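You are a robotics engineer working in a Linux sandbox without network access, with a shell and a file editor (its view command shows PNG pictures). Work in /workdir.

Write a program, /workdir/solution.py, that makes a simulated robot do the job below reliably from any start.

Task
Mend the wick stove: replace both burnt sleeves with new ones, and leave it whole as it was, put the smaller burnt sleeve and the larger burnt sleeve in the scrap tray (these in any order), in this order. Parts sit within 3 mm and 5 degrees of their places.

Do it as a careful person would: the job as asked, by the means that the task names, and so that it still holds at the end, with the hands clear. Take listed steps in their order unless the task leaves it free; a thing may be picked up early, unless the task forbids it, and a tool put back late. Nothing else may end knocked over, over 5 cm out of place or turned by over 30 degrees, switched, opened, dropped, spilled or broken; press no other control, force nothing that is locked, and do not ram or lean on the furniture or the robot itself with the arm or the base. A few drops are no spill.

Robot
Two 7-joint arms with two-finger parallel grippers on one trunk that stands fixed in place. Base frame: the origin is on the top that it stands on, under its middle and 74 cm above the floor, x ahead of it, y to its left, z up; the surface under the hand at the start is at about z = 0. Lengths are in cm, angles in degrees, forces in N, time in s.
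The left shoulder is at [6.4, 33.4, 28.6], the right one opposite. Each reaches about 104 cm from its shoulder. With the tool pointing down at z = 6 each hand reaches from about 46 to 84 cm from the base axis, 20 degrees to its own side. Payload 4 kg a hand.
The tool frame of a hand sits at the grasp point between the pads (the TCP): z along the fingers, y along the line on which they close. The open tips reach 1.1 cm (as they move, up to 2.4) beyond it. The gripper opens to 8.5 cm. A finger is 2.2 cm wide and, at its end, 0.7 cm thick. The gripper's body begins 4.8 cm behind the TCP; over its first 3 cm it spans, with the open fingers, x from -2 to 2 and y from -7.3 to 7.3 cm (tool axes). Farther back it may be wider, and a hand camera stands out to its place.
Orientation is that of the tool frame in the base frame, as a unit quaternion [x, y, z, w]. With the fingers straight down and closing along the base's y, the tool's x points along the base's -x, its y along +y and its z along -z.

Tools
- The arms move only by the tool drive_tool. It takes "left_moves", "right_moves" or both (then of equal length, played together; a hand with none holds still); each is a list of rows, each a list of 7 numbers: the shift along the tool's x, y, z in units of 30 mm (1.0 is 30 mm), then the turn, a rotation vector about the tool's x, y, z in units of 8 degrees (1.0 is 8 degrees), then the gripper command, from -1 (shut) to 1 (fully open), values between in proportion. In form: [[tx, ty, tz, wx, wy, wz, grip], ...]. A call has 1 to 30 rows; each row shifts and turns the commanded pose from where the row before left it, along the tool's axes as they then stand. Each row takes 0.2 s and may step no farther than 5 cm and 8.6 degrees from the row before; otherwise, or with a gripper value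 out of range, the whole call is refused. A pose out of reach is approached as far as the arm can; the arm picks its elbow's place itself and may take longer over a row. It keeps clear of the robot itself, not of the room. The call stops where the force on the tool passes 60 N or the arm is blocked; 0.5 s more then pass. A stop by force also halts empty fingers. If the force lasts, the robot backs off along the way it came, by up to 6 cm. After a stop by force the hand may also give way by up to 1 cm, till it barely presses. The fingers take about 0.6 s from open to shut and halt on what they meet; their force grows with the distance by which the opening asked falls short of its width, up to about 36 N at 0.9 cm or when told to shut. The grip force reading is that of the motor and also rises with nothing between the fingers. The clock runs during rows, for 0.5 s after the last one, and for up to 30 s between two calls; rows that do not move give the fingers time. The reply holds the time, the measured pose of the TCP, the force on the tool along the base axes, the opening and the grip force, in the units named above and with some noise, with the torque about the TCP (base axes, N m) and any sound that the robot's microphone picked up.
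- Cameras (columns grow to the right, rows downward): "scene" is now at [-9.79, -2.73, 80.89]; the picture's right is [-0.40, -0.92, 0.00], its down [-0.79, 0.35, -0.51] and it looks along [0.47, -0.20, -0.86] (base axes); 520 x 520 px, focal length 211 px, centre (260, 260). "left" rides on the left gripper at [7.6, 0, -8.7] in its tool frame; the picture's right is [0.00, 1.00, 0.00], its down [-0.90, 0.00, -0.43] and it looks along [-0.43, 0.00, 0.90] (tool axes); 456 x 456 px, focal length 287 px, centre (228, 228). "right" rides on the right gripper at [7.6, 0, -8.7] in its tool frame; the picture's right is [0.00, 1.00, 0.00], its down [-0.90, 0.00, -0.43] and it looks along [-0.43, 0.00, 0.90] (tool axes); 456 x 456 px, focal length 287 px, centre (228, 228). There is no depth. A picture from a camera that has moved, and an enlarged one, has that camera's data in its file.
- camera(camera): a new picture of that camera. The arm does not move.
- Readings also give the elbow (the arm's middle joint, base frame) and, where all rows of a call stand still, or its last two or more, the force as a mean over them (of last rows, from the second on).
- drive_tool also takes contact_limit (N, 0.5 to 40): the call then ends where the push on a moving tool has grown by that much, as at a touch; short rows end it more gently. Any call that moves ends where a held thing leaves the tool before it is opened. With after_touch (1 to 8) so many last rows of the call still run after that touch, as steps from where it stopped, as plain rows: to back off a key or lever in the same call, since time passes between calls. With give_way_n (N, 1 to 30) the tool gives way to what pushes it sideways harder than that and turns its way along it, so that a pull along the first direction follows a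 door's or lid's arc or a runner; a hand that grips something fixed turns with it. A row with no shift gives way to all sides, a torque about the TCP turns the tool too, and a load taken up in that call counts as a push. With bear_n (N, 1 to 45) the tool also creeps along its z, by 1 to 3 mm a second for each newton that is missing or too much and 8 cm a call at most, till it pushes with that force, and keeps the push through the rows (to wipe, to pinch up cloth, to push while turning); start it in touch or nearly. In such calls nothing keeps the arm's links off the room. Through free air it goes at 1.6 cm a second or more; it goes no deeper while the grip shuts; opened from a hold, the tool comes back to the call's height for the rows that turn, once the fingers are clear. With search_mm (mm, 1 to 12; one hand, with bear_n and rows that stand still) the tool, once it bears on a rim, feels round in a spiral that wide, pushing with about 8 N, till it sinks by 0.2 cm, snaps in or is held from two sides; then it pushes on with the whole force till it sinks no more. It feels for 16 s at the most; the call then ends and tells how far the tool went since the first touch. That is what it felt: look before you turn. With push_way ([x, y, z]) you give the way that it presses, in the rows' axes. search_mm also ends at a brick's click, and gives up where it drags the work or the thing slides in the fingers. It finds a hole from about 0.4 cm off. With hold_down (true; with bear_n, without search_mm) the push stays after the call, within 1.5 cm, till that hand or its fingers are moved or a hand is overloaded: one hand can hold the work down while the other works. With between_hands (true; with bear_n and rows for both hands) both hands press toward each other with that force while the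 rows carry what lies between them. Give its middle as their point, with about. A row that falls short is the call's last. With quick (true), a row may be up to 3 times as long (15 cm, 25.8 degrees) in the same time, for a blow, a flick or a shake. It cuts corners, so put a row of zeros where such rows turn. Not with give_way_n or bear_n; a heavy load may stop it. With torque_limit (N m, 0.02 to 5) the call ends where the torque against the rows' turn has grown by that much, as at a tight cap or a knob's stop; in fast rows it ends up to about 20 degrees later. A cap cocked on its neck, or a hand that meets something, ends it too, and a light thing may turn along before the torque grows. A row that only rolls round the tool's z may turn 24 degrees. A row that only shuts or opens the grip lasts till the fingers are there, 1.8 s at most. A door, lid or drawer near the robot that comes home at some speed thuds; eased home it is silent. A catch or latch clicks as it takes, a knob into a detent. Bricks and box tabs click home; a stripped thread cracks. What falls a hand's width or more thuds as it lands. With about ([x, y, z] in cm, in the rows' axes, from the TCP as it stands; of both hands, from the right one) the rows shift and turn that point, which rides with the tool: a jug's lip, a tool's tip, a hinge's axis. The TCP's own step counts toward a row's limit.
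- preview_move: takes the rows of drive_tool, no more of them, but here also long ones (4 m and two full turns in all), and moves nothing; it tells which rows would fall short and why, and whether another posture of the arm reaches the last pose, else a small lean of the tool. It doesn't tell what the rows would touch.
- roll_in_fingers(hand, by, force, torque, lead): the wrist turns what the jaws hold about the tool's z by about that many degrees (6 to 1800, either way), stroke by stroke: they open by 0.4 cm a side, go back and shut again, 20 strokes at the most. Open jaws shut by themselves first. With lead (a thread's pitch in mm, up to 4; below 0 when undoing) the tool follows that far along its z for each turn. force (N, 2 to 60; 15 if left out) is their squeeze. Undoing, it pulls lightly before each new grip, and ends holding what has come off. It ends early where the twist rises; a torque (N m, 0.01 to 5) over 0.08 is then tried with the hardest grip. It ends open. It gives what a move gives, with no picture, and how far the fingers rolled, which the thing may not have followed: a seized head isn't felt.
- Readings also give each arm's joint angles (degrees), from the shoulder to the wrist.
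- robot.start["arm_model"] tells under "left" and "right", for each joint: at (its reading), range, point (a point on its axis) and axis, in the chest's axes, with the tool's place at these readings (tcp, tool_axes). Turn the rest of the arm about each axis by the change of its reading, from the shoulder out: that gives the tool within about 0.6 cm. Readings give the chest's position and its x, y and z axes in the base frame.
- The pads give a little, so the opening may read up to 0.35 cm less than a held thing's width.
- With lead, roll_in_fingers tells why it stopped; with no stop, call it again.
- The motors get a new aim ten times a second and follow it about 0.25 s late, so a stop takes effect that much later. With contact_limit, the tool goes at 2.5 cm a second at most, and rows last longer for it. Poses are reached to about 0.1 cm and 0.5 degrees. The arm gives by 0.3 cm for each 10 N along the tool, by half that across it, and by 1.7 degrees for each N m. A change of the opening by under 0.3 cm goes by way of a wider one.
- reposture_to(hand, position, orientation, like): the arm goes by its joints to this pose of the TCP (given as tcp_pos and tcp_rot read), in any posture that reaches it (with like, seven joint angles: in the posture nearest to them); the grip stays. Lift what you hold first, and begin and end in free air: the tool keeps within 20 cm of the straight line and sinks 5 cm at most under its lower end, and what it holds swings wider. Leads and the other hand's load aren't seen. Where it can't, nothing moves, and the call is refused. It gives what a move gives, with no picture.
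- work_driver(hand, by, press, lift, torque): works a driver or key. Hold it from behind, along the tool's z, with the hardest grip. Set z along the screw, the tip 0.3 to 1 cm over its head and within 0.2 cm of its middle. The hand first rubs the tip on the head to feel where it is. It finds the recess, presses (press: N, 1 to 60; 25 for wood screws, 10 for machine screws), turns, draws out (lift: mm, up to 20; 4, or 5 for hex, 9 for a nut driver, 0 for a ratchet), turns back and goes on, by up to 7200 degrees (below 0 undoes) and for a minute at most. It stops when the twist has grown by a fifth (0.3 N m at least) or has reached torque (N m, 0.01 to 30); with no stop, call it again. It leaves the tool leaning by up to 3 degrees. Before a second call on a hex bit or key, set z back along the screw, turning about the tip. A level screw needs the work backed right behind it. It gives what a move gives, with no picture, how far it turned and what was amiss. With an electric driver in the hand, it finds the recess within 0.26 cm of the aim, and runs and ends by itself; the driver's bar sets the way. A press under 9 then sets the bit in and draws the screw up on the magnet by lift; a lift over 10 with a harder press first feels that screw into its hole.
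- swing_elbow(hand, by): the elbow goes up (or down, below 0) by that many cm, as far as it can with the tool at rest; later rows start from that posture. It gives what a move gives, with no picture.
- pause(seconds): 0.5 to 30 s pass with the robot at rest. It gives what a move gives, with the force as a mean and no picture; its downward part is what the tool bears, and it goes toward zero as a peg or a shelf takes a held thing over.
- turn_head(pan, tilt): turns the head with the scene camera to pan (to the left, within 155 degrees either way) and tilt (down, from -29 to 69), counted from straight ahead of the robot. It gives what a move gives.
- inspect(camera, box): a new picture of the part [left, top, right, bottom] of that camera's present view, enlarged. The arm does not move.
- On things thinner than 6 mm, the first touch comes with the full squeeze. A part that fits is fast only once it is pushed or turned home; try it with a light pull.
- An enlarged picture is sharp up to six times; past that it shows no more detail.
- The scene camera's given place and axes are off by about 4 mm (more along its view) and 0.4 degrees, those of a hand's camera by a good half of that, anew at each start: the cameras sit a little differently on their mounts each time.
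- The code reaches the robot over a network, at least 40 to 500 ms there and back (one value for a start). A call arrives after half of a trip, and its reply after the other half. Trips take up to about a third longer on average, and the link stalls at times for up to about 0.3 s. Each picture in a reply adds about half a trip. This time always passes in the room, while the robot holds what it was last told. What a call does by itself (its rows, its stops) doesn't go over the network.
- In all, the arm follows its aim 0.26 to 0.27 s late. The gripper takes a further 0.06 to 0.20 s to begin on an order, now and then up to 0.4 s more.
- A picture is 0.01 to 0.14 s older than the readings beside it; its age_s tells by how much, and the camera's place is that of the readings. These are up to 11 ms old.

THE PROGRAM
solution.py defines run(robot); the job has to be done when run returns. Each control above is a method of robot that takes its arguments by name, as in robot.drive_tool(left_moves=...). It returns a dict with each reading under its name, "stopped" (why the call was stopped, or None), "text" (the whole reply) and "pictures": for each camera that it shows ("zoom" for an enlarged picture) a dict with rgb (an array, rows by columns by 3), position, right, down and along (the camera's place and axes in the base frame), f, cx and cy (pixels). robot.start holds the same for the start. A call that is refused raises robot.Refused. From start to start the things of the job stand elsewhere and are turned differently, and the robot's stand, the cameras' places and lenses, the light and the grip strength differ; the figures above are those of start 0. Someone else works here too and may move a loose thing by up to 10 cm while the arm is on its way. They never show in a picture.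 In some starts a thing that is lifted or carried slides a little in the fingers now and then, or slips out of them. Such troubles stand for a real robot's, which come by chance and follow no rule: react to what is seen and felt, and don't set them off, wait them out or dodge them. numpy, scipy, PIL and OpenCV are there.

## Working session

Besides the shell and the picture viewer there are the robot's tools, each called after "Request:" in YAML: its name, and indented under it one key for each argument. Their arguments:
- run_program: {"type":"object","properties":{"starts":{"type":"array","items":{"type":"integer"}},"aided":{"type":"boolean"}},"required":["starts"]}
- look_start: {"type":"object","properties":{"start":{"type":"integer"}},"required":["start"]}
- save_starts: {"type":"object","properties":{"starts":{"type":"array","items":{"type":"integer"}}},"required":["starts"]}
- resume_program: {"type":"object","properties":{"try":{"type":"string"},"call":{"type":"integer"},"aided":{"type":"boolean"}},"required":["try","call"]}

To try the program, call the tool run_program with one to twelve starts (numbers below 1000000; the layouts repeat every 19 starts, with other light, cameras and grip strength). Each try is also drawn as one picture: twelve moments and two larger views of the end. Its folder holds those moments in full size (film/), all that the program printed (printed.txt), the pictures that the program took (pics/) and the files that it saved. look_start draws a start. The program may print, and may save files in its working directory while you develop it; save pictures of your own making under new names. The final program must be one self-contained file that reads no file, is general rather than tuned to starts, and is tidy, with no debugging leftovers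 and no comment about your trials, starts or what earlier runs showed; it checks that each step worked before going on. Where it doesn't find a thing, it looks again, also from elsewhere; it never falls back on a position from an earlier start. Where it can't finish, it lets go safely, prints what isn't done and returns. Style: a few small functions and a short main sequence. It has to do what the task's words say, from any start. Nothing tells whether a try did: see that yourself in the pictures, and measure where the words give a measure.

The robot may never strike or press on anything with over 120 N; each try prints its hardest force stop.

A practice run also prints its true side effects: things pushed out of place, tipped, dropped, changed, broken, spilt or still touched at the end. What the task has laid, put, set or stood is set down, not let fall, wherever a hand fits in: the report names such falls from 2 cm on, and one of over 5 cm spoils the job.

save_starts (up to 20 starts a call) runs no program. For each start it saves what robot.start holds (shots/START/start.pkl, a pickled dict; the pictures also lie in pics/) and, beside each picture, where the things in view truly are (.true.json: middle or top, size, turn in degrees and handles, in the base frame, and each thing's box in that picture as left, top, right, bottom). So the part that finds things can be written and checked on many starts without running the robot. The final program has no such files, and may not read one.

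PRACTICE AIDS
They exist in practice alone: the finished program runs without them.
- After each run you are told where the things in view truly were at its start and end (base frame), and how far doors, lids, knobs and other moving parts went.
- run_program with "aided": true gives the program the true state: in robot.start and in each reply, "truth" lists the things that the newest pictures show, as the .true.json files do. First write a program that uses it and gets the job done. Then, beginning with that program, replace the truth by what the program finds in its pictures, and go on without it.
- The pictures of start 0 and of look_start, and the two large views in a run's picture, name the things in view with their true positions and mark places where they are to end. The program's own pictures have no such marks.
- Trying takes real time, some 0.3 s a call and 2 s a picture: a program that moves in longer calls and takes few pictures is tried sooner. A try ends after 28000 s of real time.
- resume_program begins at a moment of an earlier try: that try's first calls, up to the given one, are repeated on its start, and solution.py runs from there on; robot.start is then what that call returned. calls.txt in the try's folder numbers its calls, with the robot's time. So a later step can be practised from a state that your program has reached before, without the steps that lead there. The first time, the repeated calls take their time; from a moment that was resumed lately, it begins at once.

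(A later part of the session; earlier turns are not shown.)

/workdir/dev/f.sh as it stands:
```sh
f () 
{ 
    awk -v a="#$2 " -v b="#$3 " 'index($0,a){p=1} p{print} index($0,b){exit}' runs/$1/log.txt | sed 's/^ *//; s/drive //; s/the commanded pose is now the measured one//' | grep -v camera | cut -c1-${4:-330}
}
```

Request:
run_program:
  starts: [2,3,6,8,14,16,17,18]
  aided: true

```text
start 2: the program ran to its end; ended at 509 s after 234 calls; force stops 0; side effects: none; picture: runs/012_start2/film.png
truly, at the start (base frame, cm): new sleeve middle [30.7, -22.4, 3.4], turned -48.0 degrees; new sleeve middle [41.9, -58.8, 4.2], turned 105.0 degrees; flame spreader middle [12.0, -10.6, 17.6], turned -45.0 degrees; pan support middle [12.7, -9.9, 20.6], turned -45.0 degrees; burnt sleeve middle [12.0, -10.6, 11.9], turned -45.0 degrees; stove scrap top [43.5, -37.1, 0.4], turned -59.0 degrees; leaflet middle [63.3, -16.6, 13.3], turned -52.0 degrees; scrap tray middle [43.5, -37.1, 1.3], turned -59.0 degrees
truly, at the end (base frame, cm): new sleeve middle [12.0, -10.6, 11.9], turned -46.0 degrees; flame spreader middle [12.0, -10.6, 17.6], turned -45.0 degrees; pan support middle [12.7, -9.8, 20.6], turned -45.0 degrees; burnt sleeve middle [38.9, -34.1, 4.6], turned -32.0 degrees; burnt sleeve middle [44.7, -40.8, 3.8], turned -61.0 degrees; stove scrap top [43.5, -37.1, 0.4], turned -59.0 degrees; scrap tray middle [43.5, -37.1, 1.3], turned -59.0 degrees; leaflet middle [63.3, -16.6, 13.3], turned -52.0 degrees
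slid #74 larger burnt sleeve <0.15 0.05 -0.64|-1.9 0.9 -1.2>

start 3: the program ran to its end; ended at 553 s after 256 calls; force stops 0; side effects: none; picture: runs/012_start3/film.png
truly, at the start (base frame, cm): new sleeve middle [27.1, -21.6, 3.4], turned 91.0 degrees; new sleeve middle [40.1, -56.6, 4.2], turned 51.0 degrees; flame spreader middle [12.0, -10.6, 17.6], turned -45.0 degrees; pan support middle [12.7, -9.9, 20.6], turned -45.0 degrees; burnt sleeve middle [12.0, -10.6, 12.7], turned -45.0 degrees; burnt sleeve middle [12.0, -10.6, 11.9], turned -45.0 degrees; stove scrap top [36.2, -35.6, 0.4], turned -150.0 degrees; scrap tray middle [36.2, -35.6, 1.3], turned -150.0 degrees
truly, at the end (base frame, cm): new sleeve middle [12.0, -10.6, 11.9], turned 106.0 degrees; new sleeve middle [12.0, -10.6, 12.7], turned 46.0 degrees; flame spreader middle [12.0, -10.5, 17.6], turned -45.0 degrees; pan support middle [12.7, -10.0, 20.6], turned -45.0 degrees; burnt sleeve middle [39.7, -31.1, 4.6], turned -46.0 degrees; burnt sleeve middle [32.5, -37.5, 3.8], turned -42.0 degrees; stove scrap top [36.2, -35.6, 0.4], turned -150.0 degrees; scrap tray middle [36.2, -35.6, 1.3], turned -150.0 degrees; leaflet middle [62.6, -18.5, 13.3], turned -54.0 degrees
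mishap #189 the pan support does not go down
slid #193 pan support <0.03 -0.02 -0.48|-0.2 0.4 0.2>

start 6: the program ran to its end; ended at 458 s after 238 calls; force stops 0; side effects: none; picture: runs/012_start6/film.png
truly, at the start (base frame, cm): new sleeve middle [43.3, -21.1, 3.4], turned -49.0 degrees; new sleeve middle [40.5, -41.3, 4.2], turned 150.0 degrees; flame spreader middle [12.0, -10.6, 17.6], turned -45.0 degrees; pan support middle [12.7, -9.9, 20.6], turned -45.0 degrees; burnt sleeve middle [12.0, -10.6, 12.7], turned -45.0 degrees; burnt sleeve middle [12.0, -10.6, 11.9], turned -45.0 degrees; stove scrap top [29.4, -30.0, 0.4], turned 6.0 degrees; leaflet middle [62.3, -15.5, 13.3], turned -50.0 degrees
truly, at the end (base frame, cm): new sleeve middle [12.0, -10.5, 11.9], turned 41.0 degrees; new sleeve middle [12.1, -10.7, 12.7], turned -177.0 degrees; flame spreader middle [12.0, -10.6, 17.6], turned -45.0 degrees; pan support middle [12.7, -9.9, 20.6], turned -45.0 degrees; burnt sleeve middle [34.3, -31.3, 4.6], turned -56.0 degrees; burnt sleeve middle [25.4, -29.4, 3.8], turned -79.0 degrees; stove scrap top [29.4, -30.0, 0.4], turned 6.0 degrees; scrap tray middle [29.4, -30.0, 1.3], turned 6.0 degrees; leaflet middle [62.3, -15.5, 13.3], turned -50.0 degrees; wick stove body middle [11.9, -10.7, 10.4], turned -45.0 degrees

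start 8: the program ran to its end; ended at 525 s after 249 calls; force stops 0; side effects: none; picture: runs/012_start8/film.png
truly, at the start (base frame, cm): new sleeve middle [24.5, -22.3, 3.4], turned -50.0 degrees; new sleeve middle [52.5, -49.0, 4.2], turned -144.0 degrees; flame spreader middle [12.0, -10.6, 17.6], turned -45.0 degrees; pan support middle [12.7, -9.9, 20.6], turned -45.0 degrees; burnt sleeve middle [12.0, -10.6, 11.9], turned -45.0 degrees; stove scrap top [30.0, -44.4, 0.4], turned -62.0 degrees; leaflet middle [56.7, -11.1, 13.3], turned -40.0 degrees; scrap tray middle [30.0, -44.4, 1.3], turned -62.0 degrees
truly, at the end (base frame, cm): new sleeve middle [12.1, -10.7, 11.9], turned 40.0 degrees; flame spreader middle [11.9, -10.6, 17.6], turned -45.0 degrees; pan support middle [12.7, -9.8, 20.6], turned -45.0 degrees; burnt sleeve middle [34.4, -47.7, 4.6], turned -106.0 degrees; burnt sleeve middle [28.8, -40.0, 3.8], turned -1.0 degrees; stove scrap top [30.0, -44.4, 0.4], turned -62.0 degrees; scrap tray middle [30.0, -44.4, 1.3], turned -62.0 degrees

start 14: the program ran to its end; ended at 507 s after 248 calls; force stops 0; side effects: none; picture: runs/012_start14/film.png
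truly, at the start (base frame, cm): new sleeve middle [66.1, -39.9, 3.4], turned 166.0 degrees; new sleeve middle [44.2, -44.0, 4.2], turned -28.0 degrees; flame spreader middle [12.0, -10.6, 17.6], turned -45.0 degrees; pan support middle [12.7, -9.9, 20.6], turned -45.0 degrees; burnt sleeve middle [12.0, -10.6, 11.9], turned -45.0 degrees; stove scrap top [28.9, -26.2, 0.4], turned -166.0 degrees; leaflet middle [56.0, -7.1, 13.3], turned -50.0 degrees
truly, at the end (base frame, cm): new sleeve middle [12.1, -10.6, 11.9], turned 168.0 degrees; flame spreader middle [12.0, -10.6, 17.6], turned -70.0 degrees; pan support middle [12.7, -9.8, 20.6], turned -45.0 degrees; burnt sleeve middle [34.3, -27.0, 4.6], turned -48.0 degrees; burnt sleeve middle [24.8, -26.1, 3.8], turned -64.0 degrees; stove scrap top [28.9, -26.2, 0.4], turned -166.0 degrees; scrap tray middle [28.9, -26.2, 1.3], turned -166.0 degrees; leaflet middle [56.0, -7.1, 13.3], turned -50.0 degrees; wick stove body middle [11.9, -10.7, 10.4], turned -45.0 degrees
mishap #140 the arm was stopped on its way

start 16: the program ran to its end; ended at 458 s after 228 calls; force stops 0; side effects: none; picture: runs/012_start16/film.png
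truly, at the start (base frame, cm): new sleeve middle [53.4, -34.0, 3.4], turned 115.0 degrees; new sleeve middle [36.1, -56.4, 4.2], turned -159.0 degrees; flame spreader middle [12.0, -10.6, 17.6], turned -45.0 degrees; pan support middle [12.7, -9.9, 20.6], turned -45.0 degrees; burnt sleeve middle [12.0, -10.6, 11.9], turned -45.0 degrees; stove scrap top [30.3, -32.5, 0.4], turned -16.0 degrees; scrap tray middle [30.3, -32.5, 1.3], turned -16.0 degrees
truly, at the end (base frame, cm): new sleeve middle [12.0, -10.5, 11.9], turned 131.0 degrees; new sleeve middle [6.1, 24.7, 2.0], turned -79.0 degrees; flame spreader middle [12.1, -10.6, 16.0], turned -44.0 degrees; pan support middle [23.7, 14.8, 1.0], turned -45.0 degrees; burnt sleeve middle [46.0, -47.0, 3.4], turned -165.0 degrees; stove scrap top [30.3, -32.5, 0.4], turned -16.0 degrees; wick stove body middle [11.9, -10.7, 10.4], turned -45.0 degrees; scrap tray middle [30.3, -32.5, 1.3], turned -16.0 degrees
mishap #66 the arm was stopped on its way
slid #90 larger burnt sleeve <0.03 0.08 0.24|0.9 -9.8 -1.1>
slid #93 larger burnt sleeve <-0.03 -0.15 -0.17|-0.2 10.4 1.0>
slid #155 larger new sleeve <0.27 0.02 -2.43|-1.5 0.1 -0.4>
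moved #185 flame spreader inf
mishap #191 the fingers missed the flame spreader
moved #197 flame spreader inf
moved #201 flame spreader inf
moved #205 flame spreader inf
mishap #205 the flame spreader does not keep still
moved #217 flame spreader inf
moved #221 flame spreader inf
moved #225 flame spreader inf
mishap #225 the flame spreader does not keep still
Cannot go on: the flame spreader does not keep still
Not done: fit in the flame spreader
Not done: fit in the pan support
Not done: scrap the smaller burnt sleeve
Not done: scrap the larger burnt sleeve

start 17: the program ran to its end; ended at 510 s after 259 calls; force stops 0; side effects: none; picture: runs/012_start17/film.png
truly, at the start (base frame, cm): new sleeve middle [33.0, -47.4, 3.4], turned -123.0 degrees; new sleeve middle [56.0, -55.6, 4.2], turned 153.0 degrees; flame spreader middle [12.0, -10.6, 17.6], turned -45.0 degrees; pan support middle [12.7, -9.9, 20.6], turned -45.0 degrees; burnt sleeve middle [12.0, -10.6, 11.9], turned -45.0 degrees; stove scrap top [34.7, -21.1, 0.4], turned 100.0 degrees
truly, at the end (base frame, cm): new sleeve middle [12.1, -10.6, 11.9], turned -81.0 degrees; new sleeve middle [11.9, -10.6, 12.7], turned -55.0 degrees; flame spreader middle [11.9, -10.6, 17.6], turned 1.0 degrees; pan support middle [12.7, -9.9, 20.6], turned -44.0 degrees; burnt sleeve middle [37.1, -25.4, 4.6], turned -54.0 degrees; burnt sleeve middle [33.9, -16.9, 3.8], turned -63.0 degrees; stove scrap top [34.7, -21.1, 0.4], turned 100.0 degrees; scrap tray middle [34.7, -21.1, 1.3], turned 100.0 degrees; leaflet middle [64.0, -14.9, 13.3], turned -47.0 degrees; wick stove body middle [11.9, -10.7, 10.4], turned -45.0 degrees
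slid #50 flame spreader <-0.04 0.08 -0.63|0.0 -1.3 -1.2>
mishap #69 the arm was stopped on its way
moved #228 larger burnt sleeve 5.4

start 18: the program ran to its end; ended at 552 s after 249 calls; force stops 0; side effects: none; picture: runs/012_start18/film.png
truly, at the start (base frame, cm): new sleeve middle [10.0, 2.3, 3.4], turned -135.0 degrees; new sleeve middle [17.1, -3.8, 4.2], turned -17.0 degrees; flame spreader middle [38.9, 37.5, 17.6], turned -135.0 degrees; pan support middle [39.6, 36.8, 20.6], turned -135.0 degrees; burnt sleeve middle [38.9, 37.5, 12.7], turned -135.0 degrees; burnt sleeve middle [38.9, 37.5, 11.9], turned -135.0 degrees; stove scrap top [24.3, 16.1, 0.4], turned -159.0 degrees; leaflet middle [41.0, -2.7, 13.3], turned -138.0 degrees; wick stove body middle [38.7, 37.6, 10.4], turned -135.0 degrees; scrap tray middle [24.3, 16.1, 1.3], turned -159.0 degrees
truly, at the end (base frame, cm): new sleeve middle [38.9, 37.4, 11.9], turned -152.0 degrees; flame spreader middle [39.0, 37.4, 17.6], turned -136.0 degrees; pan support middle [39.6, 36.7, 20.6], turned -135.0 degrees; burnt sleeve middle [29.6, 16.2, 4.6], turned 109.0 degrees; burnt sleeve middle [20.8, 13.9, 3.8], turned -128.0 degrees; stove scrap top [24.3, 16.1, 0.4], turned -159.0 degrees; leaflet middle [41.0, -2.7, 13.3], turned -138.0 degrees; scrap tray middle [24.3, 16.1, 1.3], turned -159.0 degrees; wick stove body middle [38.8, 37.6, 10.4], turned -135.0 degrees
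slid #228 larger burnt sleeve <0.01 -0.03 -0.73|0.3 -0.0 0.2>
```

```bash
cd /workdir; . dev/f.sh; f 012_start16 124 192 200; python3 dev/rp.py 012_start16 128 132 139 141 155 158 165 178
```

```text
< spot 0.02 <36.06 -56.37 0.00|0.0 0.0 0.0> 0.75 err [-0.04  0.03  0.  ] tilt 0
#125 t 304.3 <36.08 -56.29 6.37|15.1 0.1 0.2> F 0 0 0 gap 6.05 J -25 32 17 118 -18 32 70 3.5
#126 t 305.8 <36.09 -56.30 6.39|15.1 0.3 0.0> F 1 0 0 gap 3.93 J -25 32 18 118 -17 32 70 
#128 t 307.6 <36.14 -56.23 7.91|15.1 0.2 -0.1> F -1 0 0 gap 3.93 J -24 30 19 118 -16 35 68 10
< check_hold None smaller new sleeve <-0.03 0.03 -6.34|-0.6 0.0 0.1> 0.75 err [-0.   -0.02  0.07] tilt 0
> fit_in  smaller new sleeve
> travel  <12.02 -10.61 17.84|-14.3 -0.0 179.9>
#130 swing t 308.8 <36.12 -56.22 7.88|15.1 0.4 -0.1> F 0 0 0 gap 3.93 J -24 30 19 118 -16 35 68  !! right hand out of reach, approached as far as the arm can: row 1
#131 t 315.7 <19.03 -12.23 18.65|-10.6 0.4 0.1> F 0 0 0 gap 3.93 J 70 1 13 131 -1 48 -67 
#132 t 317.3 <11.82 -10.70 17.96|-13.9 0.2 -0.0> F 1 1 0 gap 3.93 J 78 0 3 133 0 46 -89 
< check_hold None smaller new sleeve <0.01 0.01 -6.39|1.4 -1.1 0.0> 0.70 err [-0.05  0.03 -0.03] tilt 0
#134 t 318.6 <11.99 -10.66 17.96|-16.2 1.4 -0.2> F 0 0 0 gap 3.93 J 77 1 4 133 -2 46 -88 
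#135 t 319.6 <12.08 -10.71 17.82|-16.2 1.2 -0.2> F 0 0 0 gap 3.93 J 76 1 4 133 -2 46 -88 
> lower  <12.01 -10.60 8.50|-14.7 0.0 0.0>
#136 t 321.1 <12.09 -10.66 16.43|-16.2 1.1 0.1> F 1 0 0 gap 3.93 J 76 2 4 135 -2 42 -88 3.5
#137 t 323.6 <12.07 -10.63 14.90|-16.2 1.1 0.2> F 0 0 0 gap 3.93 J 76 5 3 137 -2 38 -87 3.5 TOUCH
#138 t 324.8 <12.07 -10.63 14.90|-16.2 1.1 0.2> F 0 0 0 gap 6.0 J 76 5 3 137 -2 38 -87 
#139 t 327.0 <12.05 -10.62 24.97|-16.2 -0.0 -0.1> F 0 1 0 gap 6.0 J 76 -6 1 124 0 63 -91 
< spot 0.00 <12.01 -10.60 0.00|-14.9 0.0 0.0> 0.53 
< spot 0.03 <11.98 -10.60 8.50|-14.9 0.0 0.0> 0.78 err [-0.02  0.    0.  ] tilt 0
> pick  larger new sleeve
> travel  <53.32 -33.89 14.80|-30.0 0.0 180.0>
#141 t 333.4 <53.35 -33.72 14.97|-29.9 -0.1 -0.2> F 0 0 0 gap 8.48 J 16 33 26 95 -16 56 -14 
< sightings [[0.64 <53.44 -34.01 -0.00|0.0 0.0 0.0>]] larger new sleeve tint [-0.   0.1] err [ 0.04 -0.01 -0.  ] tilt 0
< spot 0.17 <53.44 -34.01 0.00|0.0 0.0 0.0> 0.64 err [ 0.04 -0.01  0.  ] tilt 0
> travel  <53.44 -34.01 10.30|-30.0 0.0 180.0>
#143 swing t 335.7 <53.33 -33.73 15.00|-29.9 -0.1 -0.2> F 0 0 0 gap 8.48 J 8 32 14 95 -8 54 -22  !! right hand out of reach, approached as far as the arm can: row 1
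#144 t 337.7 <53.48 -33.98 10.33|-29.9 0.1 0.2> F 0 0 -1 gap 8.04 J 7 36 12 98 -10 47 -20 
< spot 0.00 <53.43 -34.01 0.00|0.0 0.0 0.0> 0.67 err [ 0.03 -0.01  0.  ] tilt 0
#146 t 341.1 <53.55 -34.06 4.76|-29.9 0.1 0.2> F 0 0 1 gap 8.04 J 6 41 11 100 -12 39 -18 3.5
#147 t 342.1 <53.57 -34.06 4.80|-29.9 0.1 0.2> F 0 0 0 gap 8.04 J 6 41 11 100 -12 39 -18 
#148 t 343.1 <53.47 -33.98 4.78|-29.9 0.0 -0.4> F 0 0 0 gap 8.04 J 6 42 11 100 -11 40 -19 
#149 t 344.9 <53.46 -34.00 4.78|-29.9 0.0 -0.4> F 0 0 0 gap 5.89 J 6 42 11 100 -11 40 -19 
#151 t 346.7 <53.44 -33.99 6.27|-29.9 0.0 -0.4> F 1 0 0 gap 5.89 J 6 40 12 100 -11 42 -19 10
< check_hold None larger new sleeve <0.02 0.00 -4.72|0.2 0.1 0.2> 0.77 err [ 0.05 -0.02  0.05] tilt 0
> fit_in  larger new sleeve
> travel  <11.98 -10.58 24.62|-15.1 -0.2 179.8>
#153 swing t 347.9 <53.43 -33.99 6.25|-29.9 0.0 -0.4> F 0 0 0 gap 5.89 J 6 40 12 100 -11 42 -19  !! right hand out of reach, approached as far as the arm can: row 1
#154 t 354.6 <11.96 -10.46 24.31|-15.2 -0.2 -0.3> F -1 0 -1 gap 5.93 J 60 -5 -14 124 -1 61 -88 
< check_hold None larger new sleeve <0.28 -0.01 -7.15|-1.2 0.3 -0.2> 0.68 err [0.05 0.04 0.06] tilt 0
#156 t 356.3 <11.68 -10.50 26.99|-13.7 -0.3 0.3> F 0 0 -1 gap 5.93 J 60 -8 -14 121 -2 67 -86 
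< check_hold None larger new sleeve <0.27 -0.01 -7.19|1.2 0.4 -0.1> 0.73 err [-0.01  0.04  0.01] tilt 0
> lower  <12.00 -10.61 8.50|-15.0 0.0 0.0>
#158 t 361.5 <11.72 -10.57 17.16|-16.2 -0.2 0.0> F 0 0 -1 gap 5.93 J 60 2 -16 134 1 44 -93 3.5
#159 t 362.5 <11.81 -10.46 17.20|-16.2 -0.2 0.0> F 0 0 -1 gap 5.93 J 60 2 -16 133 1 44 -93 
#160 t 363.5 <11.64 -10.51 17.28|-16.3 -0.7 -0.1> F 1 1 0 gap 5.93 J 60 2 -17 133 2 45 -95 
#161 t 366.0 <11.68 -10.48 15.75|-16.2 -0.7 -0.1> F 0 0 0 gap 5.93 J 61 4 -17 135 3 41 -96 3.5 TOUCH
#162 t 367.4 <11.68 -10.48 15.75|-16.2 -0.7 -0.1> F 0 -1 0 gap 8.03 J 61 5 -17 135 3 41 -96 
#163 t 369.9 <11.69 -10.58 25.81|-16.1 0.2 0.6> F 1 1 0 gap 8.03 J 58 -8 -15 123 -2 64 -88 
< spot 0.03 <11.97 -10.60 0.00|-14.9 0.0 0.0> 0.53 
< spot 0.09 <11.90 -10.55 8.50|-14.9 0.0 0.0> 0.80 err [-0.1   0.05  0.  ] tilt 0
> pick  flame spreader
> travel  <31.99 -14.03 14.00|-15.0 0.0 180.0>
#165 t 374.4 <31.98 -13.98 13.90|-14.7 0.1 -0.0> F -1 0 -1 gap 8.54 J 36 17 0 123 0 40 -51 
< spot 0.05 <32.03 -14.00 0.00|-15.0 0.0 0.0> 0.88 err [ 0.03 -0.   -0.05] tilt 0
> travel  <32.03 -14.00 9.50|-15.0 0.0 180.0>
#167 t 376.7 <32.10 -13.99 9.56|-14.7 0.1 0.1> F 0 1 1 gap 3.38 J 36 22 0 127 0 31 -50 
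< spot 0.00 <32.03 -14.00 0.00|-15.0 0.0 0.0> 0.88 err [ 0.03  0.   -0.05] tilt 0
#169 t 380.1 <32.03 -13.98 3.98|-15.2 0.1 -0.0> F 0 0 0 gap 3.38 J 36 31 0 129 0 20 -51 3.5
#170 t 381.5 <32.04 -13.98 4.00|-15.2 0.1 -0.0> F 0 0 0 gap 1.35 J 36 31 0 129 0 20 -51 
#172 t 383.4 <32.01 -13.95 5.58|-15.2 0.1 0.1> F 0 0 1 gap 1.35 J 36 29 0 129 0 23 -51 10
< check_hold None flame spreader <0.03 -0.00 -3.94|-0.1 -0.6 0.1> 0.80 err [0.02 0.05 0.09] tilt 0
> fit_in  flame spreader
> travel  <11.98 -10.60 23.84|-14.8 0.6 179.9>
#174 t 388.1 <11.96 -10.55 23.79|-14.7 0.6 -0.1> F 0 0 0 gap 1.35 J 55 -5 -17 125 -2 60 -86 
< check_hold None flame spreader <-0.05 -0.01 -3.96|-0.1 1.7 2.2> 0.76 err [ 0.01 -0.01 -0.02] tilt 1
#176 t 389.4 <11.89 -10.46 23.77|-14.7 -1.9 -2.2> F 0 0 0 gap 1.35 J 57 -3 -20 123 1 62 -91 
> lower  <11.97 -10.64 16.20|-14.9 0.0 0.0>
#177 t 391.2 <11.90 -10.42 21.73|-14.7 -1.9 -2.2> F 0 1 0 gap 1.35 J 57 -1 -20 126 2 57 -92 3.5
#178 t 394.4 <11.98 -10.42 19.35|-14.7 -1.9 -2.2> F 0 0 0 gap 1.35 J 57 2 -20 129 3 52 -94 3.5
#179 t 395.9 <11.98 -10.42 19.35|-14.7 -1.9 -2.2> F 1 1 0 gap 3.37 J 57 2 -20 129 3 52 -94 
#180 t 398.1 <12.10 -10.41 29.36|-14.8 0.2 -0.1> F 0 0 0 gap 3.37 J 58 -9 -14 117 -2 72 -86 
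< spot 0.03 <11.98 -10.61 0.00|-15.0 0.0 0.0> 0.54 
< sightings [[0.57 <12.36 -10.66 16.20|-15.0 0.0 0.0>]] flame spreader tint [0.27 1.06] err [ 0.26 -0.06  1.55] tilt 0
< spot 0.38 <12.36 -10.66 16.20|-15.0 0.0 0.0> 0.57 err [ 0.26 -0.06  1.55] tilt 0
> pick  flame spreader
> travel  <12.36 -10.66 30.20|-15.0 0.0 180.0>
#182 t 399.9 <12.39 -10.65 30.18|-15.3 0.2 -0.1> F 0 0 0 gap 8.52 J 58 -9 -13 116 -2 74 -85 
< sightings [[0.60 <12.36 -10.70 16.20|-15.0 0.0 0.0>]] flame spreader tint [0.27 1.08] err [ 0.26 -0.1   1.55] tilt 0
< spot 0.04 <12.36 -10.71 16.20|-15.0 0.0 0.0> 0.60 err [ 0.26 -0.11  1.55] tilt 0
> travel  <12.36 -10.71 25.70|-15.0 0.0 180.0>
#184 t 401.9 <12.33 -10.71 25.70|-15.2 0.1 0.1> F 0 0 0 gap 3.39 J 57 -7 -14 122 -2 64 -86 
< spot inf <12.36 -10.71 16.20|-15.0 0.0 0.0> 0.37 err [ 0.26 -0.11  1.55] tilt 0
> travel  <12.36 -10.71 30.20|-15.0 0.0 180.0>
#186 t 404.0 <12.36 -10.66 30.21|-15.2 0.1 0.2> F 1 0 0 gap 8.5 J 57 -10 -14 116 -2 74 -85 
< sightings [[0.59 <12.36 -10.66 16.20|-15.0 0.0 0.0>]] flame spreader tint [0.28 1.09] err [ 0.26 -0.06  1.55] tilt 0
< spot 0.05 <12.36 -10.66 16.20|-15.0 0.0 0.0> 0.59 err [ 0.26 -0.06  1.55] tilt 0
> travel  <12.36 -10.66 25.70|-15.0 0.0 180.0>
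#188 t 406.1 <12.34 -10.64 25.76|-14.7 -0.4 -0.2> F 0 0 -1 gap 3.38 J 57 -7 -16 122 -2 64 -86 
< sightings [[0.46 <12.43 -10.69 16.20|-15.0 0.0 0.0>]] flame spreader tint [0.27 1.1 ] err [ 0.33 -0.09  1.55] tilt 0
< spot 0.08 <12.43 -10.69 16.20|-15.0 0.0 0.0> 0.46 err [ 0.33 -0.09  1.55] tilt 0
#190 t 409.6 <12.45 -10.71 20.21|-14.7 0.1 -0.1> F 0 1 0 gap 3.38 J 56 -2 -16 130 -1 52 -87 3.5
#191 t 411.0 <12.46 -10.71 20.20|-14.7 0.1 -0.0> F 0 0 0 gap 0.01 J 56 -2 -16 130 -1 52 -87 
MISHAP the fingers missed the flame spreader
> draw_back 
#192 t 412.4 <12.46 -10.71 20.20|-14.7 0.1 -0.0> F -1 0 0 gap 1.99 J 56 -2 -16 130 -1 52 -87 
```

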